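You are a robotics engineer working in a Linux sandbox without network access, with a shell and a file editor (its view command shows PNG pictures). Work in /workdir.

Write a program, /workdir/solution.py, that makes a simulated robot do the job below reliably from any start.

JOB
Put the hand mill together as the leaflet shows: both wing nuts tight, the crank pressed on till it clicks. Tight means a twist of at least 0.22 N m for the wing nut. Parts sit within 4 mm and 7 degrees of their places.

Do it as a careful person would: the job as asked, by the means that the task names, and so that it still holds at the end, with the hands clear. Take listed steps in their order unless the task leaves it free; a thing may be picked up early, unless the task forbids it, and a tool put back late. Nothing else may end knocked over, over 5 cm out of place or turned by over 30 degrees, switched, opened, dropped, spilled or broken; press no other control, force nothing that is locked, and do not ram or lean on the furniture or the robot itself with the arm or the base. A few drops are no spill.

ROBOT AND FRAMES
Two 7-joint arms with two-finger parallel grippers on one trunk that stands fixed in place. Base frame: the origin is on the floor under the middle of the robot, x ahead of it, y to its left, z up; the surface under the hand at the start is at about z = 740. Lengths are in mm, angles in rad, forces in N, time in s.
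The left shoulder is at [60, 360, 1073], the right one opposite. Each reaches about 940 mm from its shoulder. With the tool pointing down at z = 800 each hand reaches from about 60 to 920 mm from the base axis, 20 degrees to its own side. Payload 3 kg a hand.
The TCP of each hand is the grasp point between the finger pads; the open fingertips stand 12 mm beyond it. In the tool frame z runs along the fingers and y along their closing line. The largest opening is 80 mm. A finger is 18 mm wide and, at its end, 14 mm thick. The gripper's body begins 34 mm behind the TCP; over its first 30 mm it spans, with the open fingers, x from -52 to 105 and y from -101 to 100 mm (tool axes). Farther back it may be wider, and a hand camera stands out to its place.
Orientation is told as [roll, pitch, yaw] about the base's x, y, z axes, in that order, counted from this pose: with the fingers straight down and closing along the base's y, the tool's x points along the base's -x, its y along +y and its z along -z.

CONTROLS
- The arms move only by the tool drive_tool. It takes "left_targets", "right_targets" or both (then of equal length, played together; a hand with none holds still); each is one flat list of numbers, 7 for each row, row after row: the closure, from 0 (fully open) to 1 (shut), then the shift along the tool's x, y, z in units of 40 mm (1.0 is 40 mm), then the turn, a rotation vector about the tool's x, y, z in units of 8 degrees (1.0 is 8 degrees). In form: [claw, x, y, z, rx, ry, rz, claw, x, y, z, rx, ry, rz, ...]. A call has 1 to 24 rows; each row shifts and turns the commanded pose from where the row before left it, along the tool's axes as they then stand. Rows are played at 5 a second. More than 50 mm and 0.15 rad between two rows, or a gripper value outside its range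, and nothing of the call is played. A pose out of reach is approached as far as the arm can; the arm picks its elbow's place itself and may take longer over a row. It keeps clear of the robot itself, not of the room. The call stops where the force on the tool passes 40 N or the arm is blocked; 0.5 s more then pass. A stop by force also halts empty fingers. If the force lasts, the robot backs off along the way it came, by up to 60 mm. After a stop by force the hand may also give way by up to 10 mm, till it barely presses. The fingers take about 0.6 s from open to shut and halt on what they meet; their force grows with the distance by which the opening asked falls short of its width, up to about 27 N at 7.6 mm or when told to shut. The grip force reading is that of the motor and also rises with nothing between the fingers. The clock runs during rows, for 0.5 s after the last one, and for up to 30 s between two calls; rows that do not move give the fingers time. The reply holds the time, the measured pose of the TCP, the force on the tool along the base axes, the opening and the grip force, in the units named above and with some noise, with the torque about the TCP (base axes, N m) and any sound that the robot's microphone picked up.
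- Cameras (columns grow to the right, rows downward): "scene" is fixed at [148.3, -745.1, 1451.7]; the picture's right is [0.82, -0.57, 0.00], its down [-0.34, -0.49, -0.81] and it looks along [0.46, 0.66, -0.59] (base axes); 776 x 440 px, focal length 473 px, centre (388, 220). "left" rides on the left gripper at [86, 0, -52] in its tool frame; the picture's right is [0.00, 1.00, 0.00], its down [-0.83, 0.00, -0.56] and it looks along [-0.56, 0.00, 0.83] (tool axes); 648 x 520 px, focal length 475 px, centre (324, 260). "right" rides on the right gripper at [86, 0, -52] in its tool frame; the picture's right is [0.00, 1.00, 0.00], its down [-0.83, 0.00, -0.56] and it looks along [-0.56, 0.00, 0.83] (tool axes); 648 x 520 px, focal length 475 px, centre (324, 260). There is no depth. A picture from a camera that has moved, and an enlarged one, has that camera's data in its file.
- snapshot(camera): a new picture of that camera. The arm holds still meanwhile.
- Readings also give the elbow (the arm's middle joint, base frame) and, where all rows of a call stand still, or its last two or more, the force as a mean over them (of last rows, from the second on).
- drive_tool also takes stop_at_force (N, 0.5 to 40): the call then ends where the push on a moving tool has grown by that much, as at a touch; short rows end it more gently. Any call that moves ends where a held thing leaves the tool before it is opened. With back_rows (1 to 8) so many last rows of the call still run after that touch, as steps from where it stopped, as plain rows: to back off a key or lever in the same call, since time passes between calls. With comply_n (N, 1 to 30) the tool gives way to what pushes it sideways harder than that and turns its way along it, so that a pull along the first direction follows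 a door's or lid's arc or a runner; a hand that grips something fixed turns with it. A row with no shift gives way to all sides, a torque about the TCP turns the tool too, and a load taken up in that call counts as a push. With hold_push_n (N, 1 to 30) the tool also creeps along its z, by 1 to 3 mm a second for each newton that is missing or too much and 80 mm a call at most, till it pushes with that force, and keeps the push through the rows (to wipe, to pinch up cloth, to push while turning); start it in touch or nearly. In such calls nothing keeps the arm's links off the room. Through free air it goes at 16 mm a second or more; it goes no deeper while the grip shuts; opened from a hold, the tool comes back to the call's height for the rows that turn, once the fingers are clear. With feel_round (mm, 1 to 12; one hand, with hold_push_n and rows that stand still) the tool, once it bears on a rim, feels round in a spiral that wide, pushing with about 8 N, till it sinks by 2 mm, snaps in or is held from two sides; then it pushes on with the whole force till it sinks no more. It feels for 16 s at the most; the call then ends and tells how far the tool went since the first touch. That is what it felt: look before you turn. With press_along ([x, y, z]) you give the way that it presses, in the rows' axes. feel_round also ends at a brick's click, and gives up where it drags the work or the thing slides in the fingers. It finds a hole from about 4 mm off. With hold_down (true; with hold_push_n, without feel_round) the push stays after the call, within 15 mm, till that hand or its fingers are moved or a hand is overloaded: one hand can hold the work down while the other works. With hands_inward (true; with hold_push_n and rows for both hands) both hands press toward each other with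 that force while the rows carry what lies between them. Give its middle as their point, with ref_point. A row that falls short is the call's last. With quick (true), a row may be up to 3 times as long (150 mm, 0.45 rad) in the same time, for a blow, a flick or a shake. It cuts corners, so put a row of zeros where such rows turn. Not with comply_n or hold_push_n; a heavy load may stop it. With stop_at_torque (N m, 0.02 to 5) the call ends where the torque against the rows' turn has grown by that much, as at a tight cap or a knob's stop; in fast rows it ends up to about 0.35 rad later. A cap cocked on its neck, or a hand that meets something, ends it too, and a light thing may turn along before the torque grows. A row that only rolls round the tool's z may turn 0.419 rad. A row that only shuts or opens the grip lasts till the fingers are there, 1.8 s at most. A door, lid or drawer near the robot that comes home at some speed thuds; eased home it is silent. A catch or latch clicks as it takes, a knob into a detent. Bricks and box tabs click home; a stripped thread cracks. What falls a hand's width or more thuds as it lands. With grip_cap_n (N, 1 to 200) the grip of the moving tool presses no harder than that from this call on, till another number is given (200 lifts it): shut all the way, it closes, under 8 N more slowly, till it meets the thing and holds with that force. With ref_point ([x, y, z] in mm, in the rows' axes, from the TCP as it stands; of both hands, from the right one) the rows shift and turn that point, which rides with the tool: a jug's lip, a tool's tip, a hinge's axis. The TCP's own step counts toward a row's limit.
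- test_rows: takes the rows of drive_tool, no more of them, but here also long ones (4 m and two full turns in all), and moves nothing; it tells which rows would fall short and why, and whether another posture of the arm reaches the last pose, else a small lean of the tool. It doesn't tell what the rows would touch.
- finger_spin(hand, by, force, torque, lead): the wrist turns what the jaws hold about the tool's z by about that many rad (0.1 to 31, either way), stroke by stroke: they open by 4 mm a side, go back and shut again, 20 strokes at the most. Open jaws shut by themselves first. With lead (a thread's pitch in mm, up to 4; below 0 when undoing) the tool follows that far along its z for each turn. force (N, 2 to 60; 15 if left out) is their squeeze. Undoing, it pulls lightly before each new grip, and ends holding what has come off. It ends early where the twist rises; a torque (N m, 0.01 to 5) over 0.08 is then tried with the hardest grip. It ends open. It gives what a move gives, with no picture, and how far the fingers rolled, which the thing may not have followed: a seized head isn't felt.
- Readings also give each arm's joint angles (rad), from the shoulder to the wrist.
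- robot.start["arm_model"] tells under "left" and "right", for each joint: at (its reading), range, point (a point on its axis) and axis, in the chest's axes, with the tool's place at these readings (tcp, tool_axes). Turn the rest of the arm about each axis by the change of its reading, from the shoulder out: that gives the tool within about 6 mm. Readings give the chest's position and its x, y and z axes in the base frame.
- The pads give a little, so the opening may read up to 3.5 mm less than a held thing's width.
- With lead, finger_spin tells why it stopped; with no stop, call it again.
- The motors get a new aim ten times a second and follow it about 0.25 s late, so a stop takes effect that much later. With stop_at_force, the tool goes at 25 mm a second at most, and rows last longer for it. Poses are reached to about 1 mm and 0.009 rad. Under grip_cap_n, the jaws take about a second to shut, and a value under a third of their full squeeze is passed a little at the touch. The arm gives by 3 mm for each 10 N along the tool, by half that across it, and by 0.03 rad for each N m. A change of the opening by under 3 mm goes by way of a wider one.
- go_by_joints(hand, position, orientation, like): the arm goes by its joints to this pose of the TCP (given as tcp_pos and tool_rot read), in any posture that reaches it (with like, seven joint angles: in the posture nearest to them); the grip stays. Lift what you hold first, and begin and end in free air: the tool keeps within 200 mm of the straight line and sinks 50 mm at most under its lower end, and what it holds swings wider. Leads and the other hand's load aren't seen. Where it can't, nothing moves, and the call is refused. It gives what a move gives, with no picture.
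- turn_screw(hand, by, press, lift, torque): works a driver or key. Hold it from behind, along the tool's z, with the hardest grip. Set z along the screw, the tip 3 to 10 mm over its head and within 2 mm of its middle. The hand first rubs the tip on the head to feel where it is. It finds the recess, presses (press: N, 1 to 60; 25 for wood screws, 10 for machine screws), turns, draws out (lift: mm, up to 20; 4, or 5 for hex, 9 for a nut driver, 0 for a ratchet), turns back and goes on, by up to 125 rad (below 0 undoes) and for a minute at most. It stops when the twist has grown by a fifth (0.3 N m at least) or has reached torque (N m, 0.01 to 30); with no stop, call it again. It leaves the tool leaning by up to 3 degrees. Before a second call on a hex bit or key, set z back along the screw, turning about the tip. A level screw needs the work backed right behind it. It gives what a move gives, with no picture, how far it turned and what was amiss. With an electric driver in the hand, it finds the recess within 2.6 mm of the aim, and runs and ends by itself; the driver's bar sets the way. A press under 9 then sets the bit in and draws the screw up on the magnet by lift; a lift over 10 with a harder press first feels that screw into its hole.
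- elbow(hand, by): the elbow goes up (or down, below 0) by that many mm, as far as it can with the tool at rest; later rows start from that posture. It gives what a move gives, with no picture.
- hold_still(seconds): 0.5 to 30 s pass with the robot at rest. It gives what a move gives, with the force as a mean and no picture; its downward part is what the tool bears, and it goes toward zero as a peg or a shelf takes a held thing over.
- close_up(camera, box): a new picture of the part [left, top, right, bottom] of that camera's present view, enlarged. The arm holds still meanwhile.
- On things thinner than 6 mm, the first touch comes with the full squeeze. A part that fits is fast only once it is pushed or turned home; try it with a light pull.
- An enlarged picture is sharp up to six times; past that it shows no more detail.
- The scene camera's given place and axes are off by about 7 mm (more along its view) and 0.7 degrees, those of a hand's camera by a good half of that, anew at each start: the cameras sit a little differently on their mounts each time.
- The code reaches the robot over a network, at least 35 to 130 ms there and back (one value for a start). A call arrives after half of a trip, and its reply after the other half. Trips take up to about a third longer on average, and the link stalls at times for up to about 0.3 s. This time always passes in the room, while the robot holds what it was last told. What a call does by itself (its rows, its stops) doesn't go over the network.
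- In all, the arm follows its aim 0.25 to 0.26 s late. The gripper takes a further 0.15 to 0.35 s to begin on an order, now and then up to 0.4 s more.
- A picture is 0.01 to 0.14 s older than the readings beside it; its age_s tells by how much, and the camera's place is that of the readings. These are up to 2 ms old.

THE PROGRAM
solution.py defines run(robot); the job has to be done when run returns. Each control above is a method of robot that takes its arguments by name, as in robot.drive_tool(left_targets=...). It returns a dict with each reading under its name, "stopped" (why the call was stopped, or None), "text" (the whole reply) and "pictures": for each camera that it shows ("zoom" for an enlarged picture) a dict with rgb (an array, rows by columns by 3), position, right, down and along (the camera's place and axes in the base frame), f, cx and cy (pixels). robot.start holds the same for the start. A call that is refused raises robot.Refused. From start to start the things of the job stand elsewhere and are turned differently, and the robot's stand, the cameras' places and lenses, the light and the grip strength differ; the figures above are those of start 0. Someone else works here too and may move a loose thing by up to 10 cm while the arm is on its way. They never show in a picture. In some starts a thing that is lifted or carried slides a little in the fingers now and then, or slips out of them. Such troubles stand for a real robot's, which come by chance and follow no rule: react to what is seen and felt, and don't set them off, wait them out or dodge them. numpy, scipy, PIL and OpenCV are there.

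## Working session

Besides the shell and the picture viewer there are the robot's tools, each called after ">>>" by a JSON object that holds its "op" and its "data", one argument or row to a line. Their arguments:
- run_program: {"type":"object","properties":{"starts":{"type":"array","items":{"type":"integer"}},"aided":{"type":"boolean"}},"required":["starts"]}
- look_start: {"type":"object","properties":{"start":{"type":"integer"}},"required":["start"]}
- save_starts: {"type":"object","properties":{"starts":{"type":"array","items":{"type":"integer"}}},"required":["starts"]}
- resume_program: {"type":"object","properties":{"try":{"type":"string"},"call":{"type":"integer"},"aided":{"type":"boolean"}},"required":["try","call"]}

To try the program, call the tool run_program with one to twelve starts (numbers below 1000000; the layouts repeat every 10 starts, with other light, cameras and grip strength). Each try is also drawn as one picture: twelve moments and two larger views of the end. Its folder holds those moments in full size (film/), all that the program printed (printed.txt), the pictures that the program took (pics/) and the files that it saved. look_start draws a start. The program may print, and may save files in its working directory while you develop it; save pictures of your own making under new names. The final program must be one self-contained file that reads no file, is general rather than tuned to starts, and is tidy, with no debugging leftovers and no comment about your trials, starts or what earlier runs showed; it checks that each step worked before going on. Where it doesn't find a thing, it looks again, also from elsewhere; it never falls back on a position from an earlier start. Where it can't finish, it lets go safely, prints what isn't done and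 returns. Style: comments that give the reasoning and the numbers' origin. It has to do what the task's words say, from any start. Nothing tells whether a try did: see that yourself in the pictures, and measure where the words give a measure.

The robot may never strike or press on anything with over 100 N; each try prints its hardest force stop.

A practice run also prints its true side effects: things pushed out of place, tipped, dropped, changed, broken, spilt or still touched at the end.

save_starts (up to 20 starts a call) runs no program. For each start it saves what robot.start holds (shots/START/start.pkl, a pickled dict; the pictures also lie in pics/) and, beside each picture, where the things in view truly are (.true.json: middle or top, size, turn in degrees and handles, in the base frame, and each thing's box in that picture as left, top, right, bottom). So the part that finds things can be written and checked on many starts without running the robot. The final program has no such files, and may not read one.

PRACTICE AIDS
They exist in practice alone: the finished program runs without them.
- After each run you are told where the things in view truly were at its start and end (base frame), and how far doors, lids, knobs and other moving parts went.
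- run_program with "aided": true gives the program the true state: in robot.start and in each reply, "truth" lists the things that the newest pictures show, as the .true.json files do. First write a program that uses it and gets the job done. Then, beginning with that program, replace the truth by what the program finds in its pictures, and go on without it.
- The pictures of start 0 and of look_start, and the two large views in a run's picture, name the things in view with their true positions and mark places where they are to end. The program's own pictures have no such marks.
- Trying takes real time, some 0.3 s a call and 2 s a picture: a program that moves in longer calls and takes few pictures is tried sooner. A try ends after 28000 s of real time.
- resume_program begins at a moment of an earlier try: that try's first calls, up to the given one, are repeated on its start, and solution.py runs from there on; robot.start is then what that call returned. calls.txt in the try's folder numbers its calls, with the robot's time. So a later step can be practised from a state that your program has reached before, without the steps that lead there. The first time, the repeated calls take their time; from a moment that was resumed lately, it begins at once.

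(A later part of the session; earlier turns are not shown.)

```bash
cd /workdir; cat src/27_grips.py src/30_arm.py
```

```text
# ----------------------------------------------------------------------------
# How each part lies, is gripped and goes on.
# ----------------------------------------------------------------------------
class Grip:
    """The tool's pose in a part's frame, with the opening to come with and the width to be met.
    The part is mounted turned by roll about its axis; with no roll the grip only serves to move it."""

    def __init__(self, place, along, camera, opening, width, cost=0.0, roll=0.0):
        self.pose = self.final = pose(place, axes_from(along, camera))
        self.opening, self.width, self.cost, self.roll = opening, width, cost, roll
        self.further = []  # the tool's steps before the jaws shut, which tip the part till the tool is at final


class Scoop(Grip):
    """For the hubbed plate when it stands on its hub.  It is wider than the jaws, so the fingertips go
    under its rim, lift that till the far side meets the table, and slide down its back to the hub."""

    def __init__(self):
        super().__init__((0, 12, 47.5), leaning(0.85, -Z, Y), -Y, 46, 30.5, 1, None)
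        self.further = [inverse(self.pose) @ shifted(self.pose, vec(0, -up, -on)) for up, on in ((31, 21), (5, 53))]
        self.final = pose((0, 17.5, 9), axes_from(-Z, -Y))


def leaning(angle, towards=-Y, down=-Z):
    return np.cos(angle) * down + np.sin(angle) * towards


def rolls(count, period=2 * np.pi):
    return [rolled(np.eye(4), angle) for angle in np.arange(count) * period / count]


BOTH = (-1, 1)


class Part(Thing):
    """A loose part.  Along its axis, counted from its home, it meets the mill at entry and is brought
    on to release (a stop up to leeway short of that will do), where the jaws open by slack.
    push is where its back is pushed home from there: (y, z, opening)."""
    side, push = "left", None
    twins = rolls(2)  # the turns that make no difference to it
    seats = rolls(1)  # the ways that it can sit on the mill
    falls = ()  # the further rests that it can come to when it falls
    tipping = ()  # pairs: let go at a tilt under the first, it comes to rest at the second
    watch = vec(0, 55, 0), np.pi / 2, 0.65, 350  # the other hand's view: target, heading, dip, reach
    hover = 70  # from this far back the grip's place is in the middle of the hand camera's picture
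    seen = 0.55  # share of its edges that must be met on the mill
    force = 5  # ends the sliding on; a good fit takes 1 to 2 N

    def __init__(self, name, shape, home, grips, *rests):
        super().__init__(name, shape, *rests)
        itself = Room([self.at(np.eye(4))], -np.inf)
        self.home, self.grips = home, [grip for grip in grips if itself.gap(grip.pose, grip.opening) > 0.5]
        self.on_mill = self.done = False
        self.last_seen = self.taken_from = None
        self.misses = []  # the tool's poses from which it was not got hold of

    def ways_to_grip(self, to_mount, table):
        """Grips, each with that one of the part's like poses to which it belongs."""
        return [(grip, self.pose @ twin) for grip in self.grips for twin in self.twins
                if grip.roll is not None or not to_mount]

    def missed_from(self, tool):
        return sum(distance(tool, miss) < 15 and turn_between(tool, miss) < 0.5 for miss in self.misses)

    def lifted(self, tool):
        """Back along the fingers, as the mill may be right over them."""
        return backed(tool, 22)

    def tilt_at_rest(self, T):
        return next((rest for limit, rest in self.tipping if tilt_of(T) < limit), tilt_of(T))

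    def to_set_down(self, hold, lay):
        """How it is to be turned when it is set down: as upright as the table lets the hand lean
        it, if that tips it over to a better rest, and else as it lay before."""
        lean = np.clip(np.arctan2(hold[0, 1], -hold[2, 1]), -0.64, 0.95)  # then its camera or body is at the table
        stood = pose(ORIGIN, turn(Y * lean) @ FINGERS_DOWN) @ hold
        return stood if self.tipping and self.tilt_at_rest(stood) < tilt_of(lay) - 0.55 else lay

    def settled(self, T):
        """The pose that it comes to when it is let go at T."""
        fall = unit(np.cross(T[:3, 1], Z)) * (tilt_of(T) - self.tilt_at_rest(T))
        tipped = pose(T[:3, 3], turn(fall) @ T[:3, :3])
        return shifted(tipped, Z * (self.at(T).bottom - self.at(tipped).bottom))

    def lost(self):
        self.last_seen, self.pose, self.on_mill = self.at(self.pose), None, False


class Auger(Part):
    twins, entry, release, leeway, slack, push, force = rolls(24), 132, 30, 12, 14, (166, 0, 0), 8

    def __init__(self):
        # Held at its last flight, so that most of it is in the housing when the fingers get there.
        grips = [Grip((0, 118, 0), leaning(lean), Y, 60, 36, abs(lean - 0.35)) for lean in (0.2, 0.35, 0.5)]
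        grips += [Grip((0, y, 1), leaning(lean), way * Y, 55, 35, 1, None)
                  for y in (70, 110) for lean in (-0.8, -0.4, 0, 0.4, 0.8) for way in BOTH]
        super().__init__("auger", auger_shape(), pose((0, -132, 0)), grips, resting(18))


def in_rack(height):
    return resting(height, turn(-Z * 0.5), 1.0)


def face_pinch(y, spot, lean, way, opening):
    """A grip on a plate's faces, that far round from its top.  The hand has to lean to stretch
    to the rack, but the farther the spot is from the top, the more the plate is apt to swing."""
    return Grip((34 + 4 * spot) * leaning(spot, -X, Z) + Y * y, leaning(lean, X), way * X, opening, 7,
                spot - 0.3 + abs(lean - 0.7), 0 if way < 0 else None)


class Plate(Part):
    def lifted(self, tool):
        """On edge it goes straight up, out of the rack's slot."""
        return shifted(tool, Z * 25) if abs(self.pose[2, 1]) < 0.5 else super().lifted(tool)


class EaredPlate(Plate):
    # It is let go early, as the finger behind it needs room.
    entry, release, leeway, slack, push = 59.5, 36, 8, 8, (3.5, 0, 44)
    twins = [T @ pose(ORIGIN, turn(Z * flip)) for T in rolls(2) for flip in (0, np.pi)]
    falls = resting(45, turn(Y * 0.61)), resting(3.5, UPRIGHT, np.pi)  # on its rim and an ear, or flat

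    def __init__(self):
        grips = [face_pinch(0, spot, lean, way, 35) for way in BOTH
                 for spot, lean in ((0.3, 0.7), (0.3, 0.3), (0.3, -0.1), (0.95, 0.55), (0.95, 1.2))]
        for spot, lean in itertools.product((0, -0.5, 0.5, -1, 1), (0, -0.45, -0.75, 0.5)):  # between bore and rim
            out, round_ = turn(Y * spot) @ Z, turn(Y * spot) @ X
            roll = None if lean else np.pi
            grips.append(Grip(31.4 * out + 10 * Y, leaning(lean, round_, -Y), round_, 36, 27, 1, roll))
        super().__init__("eared plate", eared_shape(), pose((0, 3.5, 0)), grips, in_rack(47.4))


class HubbedPlate(Plate):
    twins, entry, release, leeway, slack, push = rolls(24), 27, 16.5, 2.5, 5, (28, 11, 0)
    falls = resting(28, UPRIGHT.T, 0.1), resting(0, UPRIGHT, 0.1), resting(44)  # on its hub, face or rim
    tipping = (1.4, 0), (1.65, np.pi / 2), (4, np.pi)

    def __init__(self):
        grips = [face_pinch(3.5, 0.3, 0.7, way, 25) for way in BOTH]
        # Lying flat, by its hub; that is 32 mm wide, and the pads give by up to 3.
        grips += [Grip((0, 23, 0), leaning(lean, Z, -Y), Z, 50, 30.5, 1, None if lean else 0)
                  for lean in (0, -0.5, 0.55)]
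        super().__init__("hubbed plate", hubbed_shape(), pose((0, 7, 0)), [*grips, Scoop()], in_rack(46.4))


class Bridge(Part):
    # The far boss has a long lever on the fingers, hence the low force.
    entry, release, leeway, slack, push, force = 52.5, 8, 20, 8, (42, 0, 0), 4

    def __init__(self):
        # By a boss: behind the bar there is no room for a finger on the mill.
        grips = [Grip((side * STUD_X, 17, 5), leaning(lean), Y, 40, 19, lean + 0.2 * side)
                 for side in BOTH for lean in (0.17, 0.35, 0.5)]
        grips += [Grip((side * STUD_X, 19, 6), leaning(lean), way * Y, 36, 19, 1, None)
                  for side in BOTH for way in BOTH for lean in (-0.8, -0.5, 0, 0.5, 0.8)]
        grips += [Grip((x, 34.5, 6), leaning(lean, X), way * X, 30, 7, 1, None)
                  for x in (-30, 30) for way in BOTH for lean in (-0.8, -0.5, 0, 0.5, 0.8)]
        super().__init__("bridge", bridge_shape(), pose((0, 7, 0)), grips, resting(10))


class WingNut(Part):
    # It slides on till the thread begins, 6.5 mm from its seat; the thread's pitch is 1 mm.
    entry, release, leeway, slack, hover, force = 14.5, 3.5, 4.5, 13, 45, 4
    thread, seats = 6.5, rolls(6, np.pi)
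    seen = 0.7  # more than for the others, as a bare stud and the bridge's boss have half of its edges
    span = 48  # the opening that lets the fingers pass its wings
    # On its hub's side, where it can roll till a wing touches; on both wings' sides or tips; leaning on one wing.
    falls = (*(resting(7.5, turn(Y * roll)) for roll in (1.23, 1.57, 1.91)),
             resting(10.9, turn(-X * 0.47) @ turn(Y * np.pi / 2)), resting(21, UPRIGHT.T, np.pi),
             resting(5, turn(X * 0.85)))
    # Its weight, 9 mm up over a hub of radius 7.5, rights it from a tilt of up to 0.65.
    tipping = (0.65, 0), (1.8, np.pi / 2), (2.6, 2.04), (4, np.pi)

    def __init__(self, side):
        by_the_hub = Grip((0, 14, 0), -Y, Z, 30, 14)  # with the wings between the fingers
        super().__init__("wing nut", nut_shape(), pose((side * STUD_X, 45, 0)), [by_the_hub],
                         resting(0, UPRIGHT, np.pi))
        self.watch = vec(side * STUD_X, 60, 0), np.pi / 2, 0.8, 330

    def ways_to_grip(self, to_mount, table):
        # At the table's edge a wing can hang lower than the top.
        further = () if to_mount else self.grips_all_round(floor=max(self.bottom, table))
        return super().ways_to_grip(to_mount, table) + [(grip, self.pose) for grip in further]

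    def grips_all_round(self, floor):
        """It is small enough to be taken from any side, as it must be from under the mill.  As a last
        resort the hand stops short, with its camera down at the table, and the fingers' very ends take it."""
        fallen = tilt_of(self.pose) > 0.3
        skin, heading = apply(self.pose, self.shape.skin), np.arctan2(self.pose[1, 2], self.pose[0, 2])
        stances = [*itertools.product((-0.55, -0.25, 0, 0.25, 0.5, 0.85), (0, -0.3, 0.3), [0]),
                   *itertools.product([-0.55], [0], (4, 9, 14, 19, 24))]
        for yaw, (lean, aside, short) in itertools.product(heading + np.arange(24) * np.pi / 12, stances):
            level = turn(Z * yaw)
            axes = level @ turn(Y * lean) @ turn(X * aside) @ FINGERS_DOWN
            place = vec(*self.middle[:2], floor + 15 + bool(short)) - short * level[:, 0]
            if fallen and not short:
                # The pads' lowest edge goes to the wings, one of which may lie flat on the table.
                spot = vec(*apply(self.pose, (0, 15, 0))[:2], floor + 0.5 + 20 * abs(aside))
                place = spot - axes @ vec(np.clip(-14 * lean, -7, 7), 0, 12)
            x, y, z = ((skin - place) @ axes).T
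            met = y[(np.abs(x) < 8.5) & (z < 11)] if short else y
            if len(met) < 4:
                continue
            middle = (met.min() + met.max()) / 2
            tool = inverse(self.pose) @ pose(place + middle * axes[:, 1], axes)
            # Gripped askew, it turns as the fingers shut; that is harmless only round its hub.
            hub, *others = np.abs(self.pose[:3, :3].T @ level[:, 1])
            cost = 1 + min(5 * (1 - hub), 20 * (1 - max(others))) + 3 * abs(aside) + short / 3
            if fallen:
                left = tilt_of(self.pose if short else self.to_set_down(inverse(tool), self.pose))
                cost += 6 * (max(left, 0.4) + abs(aside))
            opening = 2 * np.abs(y - middle).max() + 13
            yield Grip(tool[:3, 3], tool[:3, 2], tool[:3, 0], opening, np.ptp(met), cost, None)


class Crank(Part):
    # Its catch takes at 5 to 10 N.  The arm, the pads and the auger give way, so it is sent well past its home.
    side, twins, entry, release, leeway, slack, force = "right", rolls(1), 18, -10, 16, 16, 14
    watch = vec(20, -140, 0), -0.84, 0.84, 380
    seats = rolls(24)

    def __init__(self):
        # By the handle, whichever side is up.  The lean keeps the hand off the crank's arm when that hangs down.
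        grips = [Grip((95, 58, 4 * up), leaning(0.42, down=-up * Z), Y, 45, 23.5, 0, roll)
                 for up, roll in ((1, 0), (-1, np.pi))]
        grips += [Grip((x, 10.5, 3 * up), leaning(lean, X, -up * Z), way * X, 35, 9, 1, None)
                  for x in (45, 65) for up in BOTH for way in BOTH for lean in (-0.8, -0.4, 0, 0.4, 0.8)]
        super().__init__("crank", crank_shape(), pose((0, -114, 0), turn(Z * np.pi)), grips,
                         resting(12.7), resting(12.7, turn(Y * np.pi)))


class Hopper(Part):
    side, twins, entry, release, leeway, slack = "right", rolls(24), 25.5, 0, 8, 17
    watch = vec(0, NECK_Y, 60), -0.97, 0.65, 330
    seats = [np.eye(4), *(T @ pose((0, 0, -4), turn(X * 0.5)) for T in rolls(8))]  # home, or caught askew in the neck
    falls = resting(15.1, turn(X * 0.447)), resting(85, UPRIGHT.T, 0.1)  # on its side or its mouth
    tipping = (0.25, 0), (2.0, 1.124), (4, np.pi)

    def __init__(self):
        # Its mouth is wider than the jaws, so it is pinched at the rim; on its side, also by the spout.
        grips = [Grip((0, 88, 52), -Y, -way * X, 20, 3.2, 0.2 * (way < 0)) for way in (1, -1)]
        grips += [Grip((0, 8, 6), leaning(lean, Y), way * Y, 50, 33.6, 1, None)
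                  for lean in (0.1, 0.3, 0.45) for way in BOTH]
        grips += [Grip((0, 90, 52), leaning(side * 0.6, X, -Y), way * X, 20, 3.2, 2, None)
                  for side in BOTH for way in BOTH]
        super().__init__("hopper", hopper_shape(), pose((0, NECK_Y, 26.5), UPRIGHT), grips, resting(0, UPRIGHT, 0.1))


# ----------------------------------------------------------------------------
# The arms.
# ----------------------------------------------------------------------------
EMPTY = 1.5  # jaws shut on nothing read under this; the thinnest grip, on the hopper's rim, reads 3
GENTLE = 5  # N of grip; under 8 the jaws also close slowly
REACH = 719  # from the shoulder to the wrist at most, by the arm's model


class Setback(Exception):
    """A step did not work out; it may be tried again."""
    weight = 1


class DeadEnd(Setback):
    """Everything has been tried, so it is worth few repeats."""
    weight = 5


def swing_and_twist(axes, middle):
    """Splits tool axes into a lean away from straight down and a yaw within pi of middle."""
    lean = np.cross(-Z, axes[:, 2])
    lean = unit(lean) * np.arctan2(norm(lean), -axes[2, 2])
    flat = turn(-lean) @ axes @ FINGERS_DOWN
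    return lean, middle + wrap(np.arctan2(flat[1, 0], flat[0, 0]) - middle)


def hand_axes(lean, yaw):
    return turn(lean) @ turn(Z * yaw) @ FINGERS_DOWN


class Arm:
    def __init__(self, robot, side, readings):
        self.robot, self.side, self.readings = robot, side, readings
        self.sign = 1 if side == "left" else -1
        self.easy_yaw = -1.1 * self.sign  # the last joint's range reaches 2.6 rad to both sides of it
        first_joint = vec(*readings["arm_model"][side]["point"][0])
        self.shoulder = readings["chest position"] + first_joint @ readings["chest axes"]
        self.camera = Camera(readings["pictures"][side])
        self.closure = 1 - min(self.opening, 80) / 80
        self.held = self.grip = self.hold = None  # a part, the grip on it, its pose in the tool frame
        self.heard = ""

    def reading(self, name):
        return np.array(self.readings[f"{self.side}_{name}"], float)

    @property
    def tool(self):
        axes = Rotation.from_euler("xyz", self.reading("tool_rot")).as_matrix() @ FINGERS_DOWN
        return pose(self.reading("tcp_pos"), axes)

    @property
    def opening(self):
        return float(self.reading("opening"))

    def carrying(self, T):
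        """The tool's pose that has the held part at T."""
        return T @ inverse(self.hold)

    def wrist(self, tool):
        """The wrist's bend lies 207 mm behind the TCP and 88 mm to the side where the arm comes from."""
        return apply(pose(backed(tool, 207)[:3, 3], axes_from(tool[:3, 2], self.shoulder - tool[:3, 3])), X * 88)

    def stretch(self, tool):
        return norm(self.wrist(tool) - self.shoulder)

    def forearm(self, tool):
        """The middles of balls that cover the wrist's housing, which bulges to one side, and the
        forearm.  That is taken to point at the shoulder; with the elbow up it is higher."""
        wrist = self.wrist(tool)
        aside, back = unit(np.cross(wrist - tool[:3, 3], tool[:3, 2])), unit(self.shoulder - wrist)
        return wrist + np.array([(0, 0), (75, 0), (75, 100), (60, 170), (0, 260)]) @ [aside, back]

    def strain(self, tool):
        """How awkward a pose is: by its lean, the last joint's range and the stretch."""
        lean, yaw = swing_and_twist(tool[:3, :3], self.easy_yaw)
        return norm(lean) / 2 + 3 * max(abs(yaw - self.easy_yaw) - 2.4, 0) + max(self.stretch(tool) - 690, 0) / 20

    def numbers(self, poses):
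        steps = [inverse(a) @ b for a, b in zip(poses, poses[1:])]
        return [float(n) for step in steps
                for n in (self.closure, *step[:3, 3] / 40, *turn_vector(step[:3, :3]) / np.radians(8))]

    def follow(self, poses, **options):
        """Plays one row for each pose; False if it was stopped on the way."""
        numbers = self.numbers([self.tool, *poses])
        for first in range(0, len(numbers), 24 * 7):
            reply = self.robot.drive_tool(**{f"{self.side}_targets": numbers[first:first + 24 * 7]}, **options)
            self.readings.update(reply)
            self.heard += " ".join(re.findall("heard: .*", reply["text"]))
            if self.held:
                self.held.pose = self.tool @ self.hold
                if self.opening < EMPTY or "left the tool" in (reply["stopped"] or ""):
                    part, self.held = self.held, None
                    part.lost()
                    raise Setback(f"the {part.name} slipped out of the fingers")
            if reply["stopped"]:
                return False
        return True

    def path(self, goals, step):
        """Poses along straight lines through the goals.  Lean and yaw are blended each by itself:
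        the shortest turn between two poses can lead through the wrist's stretched position."""
        poses = []
        for start, goal in zip([self.tool, *goals], goals):
            (lean0, yaw0), (lean1, yaw1) = (swing_and_twist(T[:3, :3], self.easy_yaw) for T in (start, goal))
            if abs(wrap(yaw1 - yaw0)) < 0.6:
                yaw1 = yaw0 + wrap(yaw1 - yaw0)
            way = goal[:3, 3] - start[:3, 3]
            if not norm(way) < 2000:
                raise Setback("a goal lies far beyond the arm's reach")
            count = int(np.ceil(max(norm(way) / step, np.hypot(norm(lean1 - lean0), yaw1 - yaw0) / 0.11) - 1e-6))
            poses += [pose(start[:3, 3] + s * way, hand_axes(lean0 + s * (lean1 - lean0), yaw0 + s * (yaw1 - yaw0)))
                      for s in np.arange(1, count + 1) / max(count, 1)]
        return poses

    def reaches(self, poses):
        some = poses[::-int(np.ceil(len(poses) / 24))][::-1]
        reply = self.robot.test_rows(**{f"{self.side}_targets": self.numbers([self.tool, *some])})
        return "every row is in reach" in reply["text"]

    def move(self, *goals, step=15, **options):
        return self.follow(self.path(goals, step), **options)

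    def settle(self, goal, near=0.4):
        """The arm lands about 1 mm and 0.005 rad off its aim, so the rest is made up by the reading."""
        for _ in range(5):
            error = inverse(self.tool) @ goal
            shift, twist = error[:3, 3], turn_vector(error[:3, :3])
            better = self.tool @ nudge(np.r_[0.8 * shift, 0.7 * twist * (norm(twist) > 0.004)])
            if (norm(shift) < near and norm(twist) < 0.006) or not self.move(better, step=5, stop_at_force=6):
                break

    def jaws(self, opening, **options):
        self.closure = 1 - opening / 80
        self.follow([self.tool], **options)

    def shut(self):
        """Gently at first, so that a thing that lies askew is turned and not flicked away.  False if
        that lifts the hand: then a finger has ridden up on the thing."""
        self.jaws(0, grip_cap_n=GENTLE)
        if self.reading("force")[2] > 3.5:
            return False
        self.jaws(0, grip_cap_n=200)
        return True

    def force(self):
        """The force on the tool, as a mean over three rows at rest."""
        self.follow([self.tool] * 3)
        return self.reading("force")

    def twist(self, axis):
        """The torque on the tool about an axis; one reading is noisy by 0.025 N m."""
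        torques = [self.reading("torque") @ axis]
        for _ in range(3):
            self.follow([self.tool])
            torques.append(self.reading("torque") @ axis)
        return float(np.mean(torques))
```

```bash
cd /workdir; cat src/40_vision.py src/50_room.py
```

```text
# ----------------------------------------------------------------------------
# Seeing: things are found by their silhouettes in colour, then measured by their edges.
# ----------------------------------------------------------------------------
CAMERA = pose((86, 0, -52), axes_from((-0.5614, 0, 0.8276), Y))  # a hand's camera in its tool frame
CAMERA_DIP = 0.975  # of its view below the level, when the fingers point down


class Camera:
    """What is learnt about a hand's camera: how it really sits, and the table's colour in it."""

    def __init__(self, picture):
        self.f, self.size = picture["f"], vec(*picture["rgb"].shape[1::-1])
        self.mount = np.eye(4)
        self.table_colour = None

    def box_round(self, tool, point, radius):
        """The part of the picture that shows a ball round a point, for an enlargement."""
        q = apply(inverse(tool @ CAMERA @ self.mount), point)
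        half = self.size / 2 * np.clip(2 * radius * self.f / q[2] / self.size[1], 1 / 6, 1)
        middle = np.clip(q[:2] / q[2] * self.f + self.size / 2, half, self.size - half)
        return [int(n) for n in (*middle - half, *middle + half)]


def viewpoint(target, heading, dip, reach):
    """The tool's pose whose camera looks at target from reach mm away."""
    axes = turn(Z * heading) @ turn(Y * (dip - CAMERA_DIP)) @ FINGERS_DOWN
    return pose(target - axes @ (CAMERA[:3, 3] + reach * CAMERA[:3, 2]), axes)


def ramp(value, low, high):
    return np.clip((value - low) / (high - low), 0, 1)


class View:
    def __init__(self, picture, camera, blinds):
        axes = np.column_stack([picture[name] for name in ("right", "down", "along")])
        self.given = squared_up(pose(picture["position"], axes))
        self.camera, self.blinds = camera, blinds  # blinds: the hands, which hide things
        self.jitter = np.eye(4)  # the arm's reading is off by a few tenths of a mm in each posture
        self.f, self.centre = picture["f"], vec(picture["cx"], picture["cy"]) - 0.5
        # In logarithms a shadow or a colour cast is a mere offset.
        self.log = cv2.GaussianBlur(np.log(np.asarray(picture["rgb"], np.float32) + 10), (0, 0), 0.8)
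        self.size = vec(*self.log.shape[1::-1])

    @property
    def pose(self):
        return self.given @ self.camera.mount @ self.jitter

    def project(self, points):
        q = apply(inverse(self.pose), points)
        return q[..., :2] / np.maximum(q[..., 2:], 1) * self.f + self.centre

    def on_level(self, pixels, z):
        T = self.pose
        pixels = np.asarray(pixels, float)
        rays = np.concatenate([(pixels - self.centre) / self.f, np.ones_like(pixels[..., :1])], -1) @ T[:3, :3].T
        return T[:3, 3] + rays * (z - T[2, 3]) / np.minimum(rays[..., 2:], -1e-6)

    def inside(self, pixels, border=0):
        return np.all((pixels >= border) & (pixels <= self.size - 1 - border), -1)

    def lumps(self, thing):
        return [(colour, self.project(apply(thing.pose, corners))) for colour, corners in thing.shape.lumps]

    def covered(self, things, grow=5):
        """The pixels on these things or on a hand."""
        mask = np.zeros(self.log.shape[:2], np.uint8)
        for thing in [*things, *self.blinds]:
            for (_, corners), (_, pixels) in zip(thing.shape.lumps, self.lumps(thing)):
                if apply(inverse(self.pose) @ thing.pose, corners)[:, 2].min() > 10:
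                    fill(mask, pixels)
        return cv2.dilate(mask, np.ones((grow, grow), np.uint8)) > 0

    def colours(self):
        """For each colour a map from 0 to 1.  The table is the yardstick: against it steel and
        paper are 0.3 to 0.5 less warm, the bridge 0.8 redder, brass 0.6 and light wood 0.15 yellower."""
        red, green, blue = np.moveaxis(self.log, 2, 0)
        tones = np.dstack([red - green, green - blue, (red + green + blue) / 3])
        if self.camera.table_colour is None:
            ahead = self.on_level(np.dstack(np.indices(red.shape)[::-1]), TABLE_GUESS)
            self.camera.table_colour = np.median(tones[in_work_area(ahead) & ~self.covered([])], 0)
        warm, yellow, light = np.moveaxis(tones - self.camera.table_colour, 2, 0)
        plain = ramp(warm, 0.4, 0.25)
        return {"grey": ramp(-warm - yellow, 0.08, 0.2), "red": 1 - plain,
                "brass": ramp(yellow, 0.22, 0.36) * plain,
                "wood": ramp(yellow + 0.15 * light, 0.07, 0.16) * plain}

    def edge_points(self, thing, others):
        """The thing's edges that are in sight: places, pixels, normals in the picture."""
        eye = self.pose[:3, 3]
        spacing = max(thing.shape.size / 70, 3 * norm(thing.middle - eye) / self.f)
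        places, tangents, outs = thing.shape.outline(apply(inverse(thing.pose), eye), spacing)
        # Lifted a little off their own surface, so that it does not hide them.
        lifted, tangents = apply(thing.pose, places + 0.25 * outs), tangents @ thing.pose[:3, :3].T
        places = apply(thing.pose, places)
        pixels = self.project(places)
        seen = self.inside(pixels, 5)
        for other in [thing, *others, *self.blinds]:
            back = inverse(other.pose)
            seen[seen] = ~other.shape.hides(apply(back, lifted[seen]), apply(back, eye))
        along = unit(self.project(places + 0.01 * tangents) - pixels)
        return places[seen], pixels[seen], along[seen] @ [[0, -1], [1, 0]]

    def steps(self, pixels, normals, reach):
        """The four strongest colour steps along each normal: offsets in pixels, and weights."""
        offsets = np.arange(-reach - 2, reach + 3, dtype=np.float32)
        profile = 0
        for aside in (-3, -1.5, 0, 1.5, 3):
            where = (pixels + aside * normals @ [[0, 1], [-1, 0]])[:, None] + normals[:, None] * offsets[:, None]
            profile = profile + cv2.remap(self.log, where.astype(np.float32), None, cv2.INTER_LINEAR,
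                                          borderMode=cv2.BORDER_REPLICATE) / 5
        slope = (profile[:, 2:] - profile[:, :-2]) / 2
        grey = slope.mean(2)
        # A change of hue counts more than one of brightness, which a shadow makes too.
        strength = np.sqrt(grey ** 2 + 6 * ((slope - grey[..., None]) ** 2).sum(2))
        before, here, after = strength[:, :-2], strength[:, 1:-1], strength[:, 2:]
        peak = np.where((here > before) & (here >= after), here, 0)
        fraction = 0.5 * (before - after) / np.minimum(before - 2 * here + after, -1e-9)
        best = np.argsort(-peak, 1)[:, :4]
        peak = np.take_along_axis(peak, best, 1)
        return (np.take_along_axis(offsets[2:-2] + np.clip(fraction, -0.5, 0.5), best, 1),
                peak ** 2 / (peak ** 2 + 0.035 ** 2))


def fill(mask, pixels):
    cv2.fillConvexPoly(mask, cv2.convexHull(np.round(pixels * 8).astype(np.int32)), 1, shift=3)


# Where things can stand: between the table's near edge and its far one, and within the arms' reach.
TABLE_GUESS = 740


def in_work_area(points):
    return (points[..., 0] > 470) & (points[..., 0] < 1120) & (np.abs(points[..., 1]) < 720)


class Silhouettes:
    """Matches the silhouettes of a shape against the colours of a view, shrunk to a handy size."""

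    def __init__(self, view, thing, known, table):
        self.view, self.thing = view, thing
        span = thing.shape.size * view.f / norm(view.on_level(view.centre, table) - view.pose[:3, 3])
        self.scale = min(1.0, 70 / span)
        self.span = span
        free = ~view.covered(known)
        self.pad = int(3 * span * self.scale) + 80
        # +1 on the colour, -1 off it, 0 where something hides the table or the picture ends.
        self.maps = {colour: np.pad(cv2.resize(((2 * view.colours[colour] - 1) * free).astype(np.float32), None,
                                               fx=self.scale, fy=self.scale, interpolation=cv2.INTER_AREA), self.pad)
                     for colour in {colour for colour, _ in thing.shape.lumps}}

    def match(self, T, reach):
        """Slides the silhouette of pose T by up to reach pixels.  Returns the best score, from 1
        (its colours inside and none of them round it) down, and the pose for it."""
        thing = self.thing.at(T)
        lumps = [(colour, (pixels + 0.5) * self.scale - 0.5 + self.pad) for colour, pixels in self.view.lumps(thing)]
        every = np.vstack([pixels for _, pixels in lumps])
        low, high = np.floor(every.min(0)).astype(int) - 4, np.ceil(every.max(0)).astype(int) + 5
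        reach = int(reach * self.scale) + 1
        if low.min() < reach or np.any(high + reach > next(iter(self.maps.values())).shape[::-1]):
            return -1.0, T
        masks = {colour: np.zeros((high - low)[::-1], np.uint8) for colour in self.maps}
        for colour, pixels in lumps:
            fill(masks[colour], pixels - low)
        layers = sum(masks.values())
        scores = 0
        for colour, mask in masks.items():
            inner = (mask > 0) & (layers == 1)
            ring = (cv2.dilate(mask, np.ones((7, 7), np.uint8)) > 0) & (layers == 0)
            kernel = (inner - ring * inner.sum() / max(ring.sum(), 1)) / (2 * max((layers == 1).sum(), 1))
            window = self.maps[colour][low[1] - reach:high[1] + reach, low[0] - reach:high[0] + reach]
            scores = scores + cv2.matchTemplate(window, kernel.astype(np.float32), cv2.TM_CCORR)
        _, score, _, where = cv2.minMaxLoc(scores)
        middle = thing.middle
        moved = self.view.on_level(self.view.project(middle) + (vec(*where) - reach) / self.scale, middle[2])
        return score, shifted(T, moved - middle)

    def search(self, rests, table):
        """The best poses in each part of the picture that has some of the colour, best first."""
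        cell = max(60, 0.6 * self.span)
        found = []
        main = self.maps[self.thing.shape.lumps[0][0]]
        for pixel in itertools.product(*(np.arange(cell / 2, end + cell / 2, cell) for end in self.view.size)):
            (u0, v0), (u1, v1) = (((vec(*pixel) + s * 0.7 * cell) * self.scale + self.pad).astype(int) for s in (-1, 1))
            if (main[v0:v1, u0:u1] > 0).sum() < 0.012 * (self.span * self.scale) ** 2:
                continue
            for rest, period in rests:
                middle = apply(rest, self.thing.shape.middle)
                spot = self.view.on_level(pixel, table + middle[2])
                if in_work_area(spot):
                    tries = [self.match(pose(spot, turn(Z * yaw)) @ shifted(rest, -middle), cell / 2)
                             for yaw in np.arange(0, period, np.pi / 12)]
                    found += sorted(tries, key=lambda pair: -pair[0])[:2]
        found = [self.polish(T) for score, T in sorted(found, key=lambda pair: -pair[0])[:12] if score > 0.2]
        return [T for _, T in sorted(found, key=lambda pair: -pair[0])]

    def polish(self, T):
        """Tries finer turns at the place where the silhouette was found."""
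        middle = apply(T, self.thing.shape.middle)
        return max((self.match(pose(middle, turn(Z * yaw)) @ shifted(T, -middle), 0.15 * self.span)
                    for yaw in np.linspace(-0.2, 0.2, 9)), key=lambda pair: pair[0])


class Loose:
    """A thing whose pose is to be fitted: it may shift and turn along the axes of frame, by about slack."""

    def __init__(self, thing, frame, slack):
        self.thing, self.frame, self.slack = thing, frame, slack


HELD_STILL = [1e-3] * 3 + [1e-5] * 3
JITTER = [0.3] * 3 + [0.0007] * 3
MOUNT = [4] * 3 + [0.01] * 3  # the cameras' given places are off by this much


def fit(views, loose, scales, others=(), cameras=()):
    """Moves the loose things, and the mounts of these cameras, till their edges lie on the colour
    steps in the views.  Each edge point is drawn to the steps within about scale mm, and the
    scale is narrowed round by round.  Returns for each thing the share of its edges that was met."""
    slack = np.concatenate([item.slack for item in loose] + [JITTER] * len(views) + [MOUNT] * len(cameras))
    total = np.zeros(len(slack))
    things = [item.thing for item in loose]
    for view in views:
        view.jitter = np.eye(4)
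    for scale in scales:
        rows, offsets, weights, owners, widths = [], [], [], [], []
        for (v, view), (t, item) in itertools.product(enumerate(views), enumerate(loose)):
            hiding = [thing for thing in (*things, *others) if thing is not item.thing]
            places, pixels, normals = view.edge_points(item.thing, hiding)
            if len(places) < 4:
                continue
            q = apply(inverse(view.pose), places)
            pixel_mm = q[:, 2] / view.f
            width = np.maximum(scale, 0.6 * pixel_mm)
            offset, weight = view.steps(pixels, normals, int(3 * np.median(width / pixel_mm)) + 2)
            # How far an edge moves along its normal, in mm at its depth, as its place moves.
            slope = np.column_stack([normals, -(normals * q[:, :2]).sum(1) / q[:, 2]])
            local = slope @ view.pose[:3, :3].T @ item.frame[:3, :3]
            row = np.zeros((len(places), len(slack) // 6, 6))
            row[:, t] = np.hstack([local, np.cross(apply(inverse(item.frame), places), local)])
            row[:, len(loose) + v] = -np.hstack([slope, np.cross(q, slope)])
            if view.camera in cameras:
                row[:, len(loose) + len(views) + cameras.index(view.camera)] = row[:, len(loose) + v]
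            rows.append(row.reshape(len(places), -1))
            offsets.append(offset * pixel_mm[:, None])
            weights.append(weight)
            widths.append(width)
            owners.append(np.full(len(places), t))
        if not rows:
            return [0.0] * len(loose)
        rows, offsets, weights, owners, widths = map(np.concatenate, (rows, offsets, weights, owners, widths))
        change = np.zeros(len(slack))
        for _ in range(8):
            share = weights * np.exp(-0.5 * ((offsets - (rows @ change)[:, None]) / widths[:, None]) ** 2)
            share /= share.sum(1, keepdims=True) + 0.15  # the rest stands for "none of these"
            # Neighbouring points err alike, so each counts less than its own scatter would allow.
            trust = share / (0.4 + widths[:, None]) ** 2
            change = np.linalg.solve(rows.T @ (rows * trust.sum(1)[:, None]) + np.diag(slack ** -2.0),
                                     rows.T @ (trust * offsets).sum(1) - total / slack ** 2)
        total += change
        changes = iter(nudge(six) for six in change.reshape(-1, 6))
        for item in loose:
            item.thing.pose = squared_up(item.frame @ next(changes) @ inverse(item.frame) @ item.thing.pose)
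        for view in views:
            view.jitter = view.jitter @ next(changes)
        for camera in cameras:
            camera.mount = camera.mount @ next(changes)
    return [float(share[owners == t].sum() / max((owners == t).sum(), 20)) for t in range(len(loose))]


# ----------------------------------------------------------------------------
# Keeping clear.
# ----------------------------------------------------------------------------
CLEAR = 3  # the least gap round a hand that grips; seeing and moving each err by about 1 mm


class Room:
    """The table and the things that a hand, and what it carries, must keep clear of."""

    def __init__(self, things, table):
        self.points = np.vstack([np.zeros((0, 3)), *(apply(thing.pose, thing.shape.skin) for thing in things)])
        self.tree = cKDTree(self.points)
        self.table = table

    def gap(self, tool, opening):
        boxes = hand_boxes(opening)
        near = apply(inverse(tool), self.points[self.tree.query_ball_point(backed(tool, 110)[:3, 3], 200)])
        beyond = np.maximum(np.maximum(boxes[:, :1] - near, near - boxes[:, 1:]), 0)
        return min(np.sqrt((beyond ** 2).sum(2).min(initial=1e4)), self.height(tool, opening))

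    def height(self, tool, opening):
        """Of the hand over the table.  The pads count 2.5 mm more: for flat things they have to come closer."""
        heights = tool[2, 3] - self.table + (hand_boxes(opening) * tool[2, :3]).min(1).sum(1)
        heights[[0, 2]] += 2.5
        return heights.min()

    def off_the_table(self, tool, opening):
        """The tool's pose, raised if need be till the hand is just clear of the table."""
        return shifted(tool, Z * max(CLEAR + 0.2 - self.height(tool, opening), 0))

    def gap_of(self, thing, T):
        """The gap between a thing at pose T and the other things."""
        return min(self.tree.query(apply(T, thing.shape.skin), distance_upper_bound=100)[0].min(), 100)

    def gap_of_forearm(self, arm, tool):
        """The arm is 60 mm in radius; where it puts its elbow shifts the wrist by some 25 more."""
        middles = arm.forearm(tool)
        return min(self.tree.query(middles)[0].min(), middles[:, 2].min() - self.table) - 85

    def gap_of_arm(self, arm, tool):
        gap = min(self.gap(tool, arm.opening), self.gap_of_forearm(arm, tool))
        if arm.held:
            T = tool @ arm.hold
            gap = min(gap, self.gap_of(arm.held, T), arm.held.at(T).bottom - self.table + 10)
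        return gap

    def routes(self, arm, goal):
        """Ways to a goal, the best first: out along the fingers, up, across, down and in.
        Coming within 25 mm of something counts as a detour, and within 6 rules a way out,
        except at its two ends, where the hand may have to pass through a narrow place."""
        start = arm.tool
        narrow = min(CLEAR, self.gap_of_arm(arm, start), self.gap_of_arm(arm, goal)) - 1
        ways = [[goal]]
        for out, into, rise in itertools.product((0, 40, 100), (0, 100), (0, 50, 100, 170, 250)):
            a, b = backed(start, out), backed(goal, into)
            level = max(a[2, 3], b[2, 3]) + rise
            ways.append([a, shifted(a, Z * (level - a[2, 3])), shifted(b, Z * (level - b[2, 3])), b, goal])
        waiting = []
        for length, way in sorted(((sum(map(distance, [start, *way], way)), way) for way in ways), key=first):
            while waiting and waiting[0][0] <= length:
                yield waiting.pop(0)[1]
            poses, cost = [], length
            for tool in arm.path(way, 12):
                gap, at_an_end = self.gap_of_arm(arm, tool), min(distance(tool, start), distance(tool, goal)) < 80
                if gap < (narrow if at_an_end else 6) or arm.stretch(tool) > REACH + 1:
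                    break
                cost += 0.3 * max(25 - gap, 0) ** 2
                # Near things each step is a row; in free air three of them are, which is 180 mm a second.
                if gap < 40 or len(poses) < 2 or not fits_a_row(poses[-2], tool):
                    poses.append(tool)
                else:
                    poses[-1] = tool
            else:
                waiting = sorted([*waiting, (cost, poses)], key=first)
        yield from (poses for _, poses in waiting)


def first(items):
    return items[0]


def fits_a_row(A, B):
    return distance(A, B) < 37 and turn_between(A, B) < 0.13
```

```bash
cd /workdir; cat -n src/60_bench.py | sed -n 1,240p
```

```text
     1	
     2	
     3	# ----------------------------------------------------------------------------
     4	# The bench: what is known of the things on it, and how they are found, picked up and put down.
     5	# ----------------------------------------------------------------------------
     6	SEEN = 0.55  # share of a thing's edges that must be met; a crease between faces that are lit alike does not show
     7	FOUND = 1.15  # the least score in a view; over 1, so that neither edges nor silhouette are enough alone
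     8	# How far a fit may move a thing on the table: along x, y, z and about them.
     9	IN_PLACE, LEVEL, ASKEW = [2, 2, 0.4, 0.002, 0.002, 0.3], [20, 20, 0.7, 0.02, 0.02, 0.3], [20, 20, 5, 0.2, 0.2, 0.3]
    10	# The scales of a fit.  The coarse ones reach farther, but can be drawn to a neighbouring edge.
    11	COARSE, FINE = (4, 2.5, 1.5, 1, 0.6), (1.5, 1.2, 1, 0.8, 0.6)
    12	
    13	
    14	def tilts(thing):
    15	    """Poses of a thing as it would lean with one side or another raised."""
    16	    middle = thing.middle
    17	    poses = [pose(middle, turn(0.3 * way)) @ shifted(thing.pose, -middle) for way in (X, Y, -X, -Y)]
    18	    return [shifted(T, Z * (thing.bottom - thing.at(T).bottom)) for T in poses]
    19	
    20	
    21	class Bench:
    22	    def __init__(self, robot):
    23	        self.robot = robot
    24	        readings = dict(robot.start)
    25	        self.arms = {side: Arm(robot, side, readings) for side in ("left", "right")}
    26	        self.table = TABLE_GUESS
    27	        # The mill is screwed down with its studs to the left; the leaflet leans back, facing the robot.
    28	        self.mill = Thing("mill", mill_shape(), resting(AXIS_HEIGHT, turn(-Z * 0.4), 0.8))
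    29	        self.leaflet = Thing("leaflet", leaflet_shape(), resting(0, turn(-Z * 0.6), 1.2))
    30	        self.block = Thing("block", Shape("wood").box((-35, -35, 0), (35, 35, 20)), resting(0, period=np.pi / 2))
    31	        # The rack is placed by the eared plate in it, which is seen from afar; hence 6 mm are added all round.
    32	        self.rack = Thing("rack", Shape("wood").box((-62, -24, -47), (62, 90, -25)))
    33	        self.parts = [Auger(), EaredPlate(), HubbedPlate(), Bridge(), WingNut(-1), WingNut(1), Crank(), Hopper()]
    34	
    35	    def other(self, arm):
    36	        return self.arms["right" if arm.side == "left" else "left"]
    37	
    38	    def known(self, *but):
    39	        things = self.mill, self.leaflet, self.block, self.rack, *self.parts
    40	        return [thing for thing in things if thing.pose is not None and thing not in but]
    41	
    42	    def hand(self, arm, fingers_only=False):
    43	        return Thing("hand", hand_shape(arm.opening, fingers_only)).at(arm.tool)
    44	
    45	    def room(self, arm, *but):
    46	        return Room([*self.known(arm.held, *but), self.hand(self.other(arm))], self.table)
    47	
    48	    def home(self, part, offset=0.0, roll=0.0):
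    49	        """A part's place on the mill, or a place that far out along its axis."""
    50	        return rolled(self.mill.pose @ part.home @ pose(Y * offset), roll)
    51	
    52	    # -- Moving ---------------------------------------------------------------
    53	    def try_travel(self, arm, goal, then=()):
    54	        """Goes to the goal if a clear way to it, and the poses after it, are in reach."""
    55	        room = self.room(arm)
    56	        if room.gap_of_arm(arm, goal) > 2:
    57	            for poses in itertools.islice(room.routes(arm, goal), 3):
    58	                if arm.reaches([*poses, *then] or [goal]):
    59	                    if not arm.follow(poses):
    60	                        raise Setback(f"the {arm.side} arm was stopped on its way")
    61	                    return True
    62	        return False
    63	
    64	    def travel(self, arm, goal):
    65	        if not self.try_travel(arm, goal):
    66	            self.park(self.other(arm))
    67	            self.park(arm)
    68	            if not self.try_travel(arm, goal):
    69	                raise Setback(f"the {arm.side} arm has no clear way")
    70	
    71	    def park(self, arm):
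    72	        """High over its own side of the table, in the middle of its reach."""
    73	        return self.try_travel(arm, pose((560, 520 * arm.sign, self.table + 340), FINGERS_DOWN))
    74	
    75	    # -- Looking --------------------------------------------------------------
    76	    def view(self, arm, picture):
    77	        return View(picture, arm.camera, [self.hand(arm, fingers_only=True), self.hand(self.other(arm))])
    78	
    79	    def look(self, arm, point=None, radius=None):
    80	        """A new view, enlarged round a point if one is given."""
    81	        if point is None:
    82	            return self.view(arm, self.robot.snapshot(camera=arm.side)["pictures"][arm.side])
    83	        reply = self.robot.close_up(camera=arm.side, box=arm.camera.box_round(arm.tool, point, radius))
    84	        return self.view(arm, reply["pictures"]["zoom"])
    85	
    86	    def looks(self, arm, viewpoints):
    87	        """The views from those of the viewpoints that the arm can get to."""
    88	        for tool in viewpoints:
    89	            if self.try_travel(arm, tool):
    90	                yield self.look(arm)
    91	
    92	    def overviews(self, arm, near=None):
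    93	        """Viewpoints from four sides of a place, and then over the whole table, nearest first."""
    94	        if near is not None:
    95	            for heading, dip in ((0, 1.15), (-1.5, 0.85), (1.2, 0.85), (-2.8, 1.0)):
    96	                yield viewpoint(vec(*near[:2], self.table), heading * arm.sign, dip, 400)
    97	        spots = [vec(x, y * arm.sign, self.table) for x in (640, 860) for y in (-150, 100, 350, 570)]
    98	        near = vec(700, 250 * arm.sign, self.table) if near is None else near
    99	        for spot in sorted(spots, key=lambda spot: norm(spot - near)):
   100	            yield viewpoint(spot, 0, 1.1, 480)
   101	
   102	    def rate(self, view, thing, T, slack, scales=COARSE):
   103	        """Fits a thing to one view, beginning at pose T.  Returns a score, to which
   104	        edges and silhouette each add up to 1, and the pose."""
   105	        found = thing.at(T)
   106	        share, = fit([view], [Loose(found, pose(found.middle), slack)], scales, self.known(thing))
   107	        return share + self.silhouettes(view, thing).match(found.pose, 0)[0], found.pose
   108	
   109	    def silhouettes(self, view, thing):
   110	        return Silhouettes(view, thing, self.known(thing, self.rack), self.table)
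   111	
   112	    def sight(self, view, thing, search=True):
   113	        """Looks for a thing in a view, first where it was, and notes its pose if it is there."""
   114	        best = 0, None
   115	        if thing.pose is not None:
   116	            best = max((self.rate(view, thing, thing.pose, IN_PLACE, scales) for scales in (COARSE, FINE)), key=first)
   117	        if search and best[0] < 1.3:
   118	            guesses = self.silhouettes(view, thing).search(thing.rests, self.table)[:4]
   119	            best = max([best, *(self.rate(view, thing, T, LEVEL) for T in guesses)], key=first)
   120	        if best[0] > FOUND:
   121	            thing.pose = best[1]
   122	        return best[0] > FOUND
   123	
   124	    def hints(self, view, part):
   125	        """The likeliest poses in a view, with their scores, of a part that may have fallen and lie anyhow."""
   126	        guesses = self.silhouettes(view, part).search((*part.rests, *part.falls), self.table)
   127	        guesses += [tilted for T in guesses[:2] for tilted in tilts(part.at(T))]
   128	        fits = sorted((self.rate(view, part, T, ASKEW) for T in guesses), key=first, reverse=True)
   129	        return [(score, T) for score, T in fits[:3] if score > 0.9]
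   130	
   131	    def examine(self, arm, view, part):
   132	        """Follows up a hint from two more sides, since one view tells little of how a part leans."""
   133	        views, hints = [view], self.hints(view, part)
   134	        if not hints:
   135	            return False
   136	        middle = part.at(hints[0][1]).middle
   137	        sides = (viewpoint(middle, heading * arm.sign, 0.85, 300) for heading in (-1.4, 0.2, -2.6, 1.2, -0.6))
   138	        for view in itertools.islice(self.looks(arm, sides), 2):
   139	            views.append(view)
   140	            hints += self.hints(view, part)
   141	        scores, guesses = zip(*hints)
   142	        least, slack = SEEN - 0.1, [10] * 3 + [0.2] * 3  # less is asked of the edges, as the silhouette has spoken too
   143	        return max(scores) > FOUND and self.best_fit(part, guesses, pose(middle), slack, views, least) > least
   144	
   145	    def find(self, arm, part):
   146	        strayed = part.last_seen is not None
   147	        for looker in (arm, self.other(arm)):
   148	            if not looker.held:
   149	                looker.jaws(80)
   150	                for view in self.looks(looker, self.overviews(looker, part.last_seen.middle if strayed else None)):
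   151	                    if self.examine(looker, view, part) if strayed else self.sight(view, part):
   152	                        return
   153	                self.park(looker)
   154	        raise DeadEnd(f"the {part.name} is not to be seen")
   155	
   156	    def feel_mills_height(self, arm):
   157	        """Touches the rim of the mill's neck with the fingertips; returns how far it is from where it seemed."""
   158	        def tool(height):
   159	            return self.mill.pose @ pose((-20, NECK_Y, NECK_TOP + 12 + height), hand_axes(ORIGIN, arm.easy_yaw))
   160	
   161	        arm.jaws(0)
   162	        self.travel(arm, tool(12))
   163	        arm.settle(tool(8), near=1)
   164	        touched = not arm.move(tool(-8), step=2, stop_at_force=3)
   165	        height = arm.tool[2, 3] - tool(0)[2, 3]
   166	        arm.move(tool(30), step=8)
   167	        arm.jaws(80)
   168	        if not touched:
   169	            raise Setback("the mill is not where it seemed")
   170	        return height
   171	
   172	    def find_mill(self, views):
   173	        """Finds the mill, and learns from it how the cameras sit: seen from several sides, it can
   174	        only be in one place.  Its height, which views from above tell least well, is felt."""
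   175	        more = (self.looks(arm, self.overviews(arm)) for arm in self.arms.values())
   176	        if not any(self.sight(view, self.mill) for view in itertools.chain(views, *more)):
   177	            raise DeadEnd("the mill is not to be seen")
   178	        views, middle = [], apply(self.mill.pose, (0, -25, 0))
   179	
   180	        def refit(height_slack):
   181	            loose = Loose(self.mill, self.mill.pose, [15, 15, height_slack, 0.002, 0.002, 0.1])
   182	            return fit(views, [loose], (6, 4, 2.5, 1.5, 1, 0.6), cameras=[arm.camera for arm in self.arms.values()])[0]
   183	
   184	        for arm in (self.arms["right"], self.arms["left"]):
   185	            self.park(self.other(arm))
   186	            sides = (0.4, 0.5, 270), (-0.7, 0.9, 240), (-1.6, 0.55, 300), (-2.0, 0.75, 240), (-2.8, 0.8, 250)
   187	            for view in self.looks(arm, (viewpoint(middle, heading * arm.sign, *rest) for heading, *rest in sides)):
   188	                views.append(view)
   189	                refit(6)
   190	        self.mill.pose = shifted(self.mill.pose, Z * self.feel_mills_height(arm))
   191	        if len(views) < 6 or refit(0.01) < SEEN:
   192	            raise Setback("the mill could not be measured")
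   193	        self.table = self.mill.pose[2, 3] - AXIS_HEIGHT
   194	
   195	    def survey(self):
   196	        """Finds everything round the mill; the unmistakable things first, as they hide the others."""
   197	        auger, eared, hubbed, bridge, *nuts, crank, hopper = self.parts
   198	        for side, wanted in (("right", [self.leaflet, hopper, crank, self.block]),
   199	                             ("left", [hubbed, eared, auger, bridge, *nuts])):
   200	            arm = self.arms[side]
   201	            self.park(self.other(arm))
   202	            spots = [apply(self.mill.pose, (x, y * arm.sign, -AXIS_HEIGHT))
   203	                     for x, y in ((130, 260), (40, 150), (60, 400))]
   204	            viewpoints = [viewpoint(spot, 0, 1.0, 490) for spot in spots]
   205	            if side == "right":
   206	                viewpoints.insert(0, viewpoint(apply(self.mill.pose, (330, -100, -60)), 0, 0.8, 560))
   207	            for view in self.looks(arm, viewpoints):
   208	                wanted = [thing for thing in wanted if not self.sight(view, thing)]
   209	                if not wanted:
   210	                    break
   211	            for part in self.parts:
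   212	                if part in wanted:
   213	                    self.find(arm, part)
   214	        self.rack.pose = eared.pose
   215	
   216	    def best_fit(self, part, guesses, frame, slack, views, least=SEEN):
   217	        """Fits a part from each guess and keeps the best; returns the share of its edges that was met.
   218	        The mill is fitted along, held still: that takes out what is left of the cameras' errors."""
   219	        fits = []
   220	        for guess in guesses:
   221	            mill = self.mill.at(self.mill.pose)
   222	            loose = [Loose(part.at(guess), frame, slack), Loose(mill, mill.pose, HELD_STILL)]
   223	            share, _ = fit(views, loose, (3, 2, 1.3, 0.8, 0.5, 0.4), self.known(part, self.mill))
   224	            fits.append((share, loose[0].thing.pose))
   225	        share, T = max(fits, key=first)
   226	        if share > least:
   227	            part.pose = T
   228	        return share
   229	
   230	    def measure(self, arm, views):
   231	        """Measures how the held part sits in the fingers; False if it cannot be made out.
   232	        It can swing between the pads, and slide down or out by more than one fit makes up."""
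   233	        part, slack = arm.held, [3, 1, 3, 0.05, 0.15, 0.05]
   234	        before = part.pose
   235	        share = self.best_fit(part, [before], arm.tool, slack, views)
   236	        if share < 0.78 or distance(part.pose, before) > 3:
   237	            slid = [shifted(before, by * way) for by in (6, 12, 18) for way in (-Z, arm.tool[:3, 2])]
   238	            share = self.best_fit(part, [part.pose, *slid], arm.tool, slack, views)
   239	        arm.hold = inverse(arm.tool) @ part.pose
   240	        return share > SEEN
```

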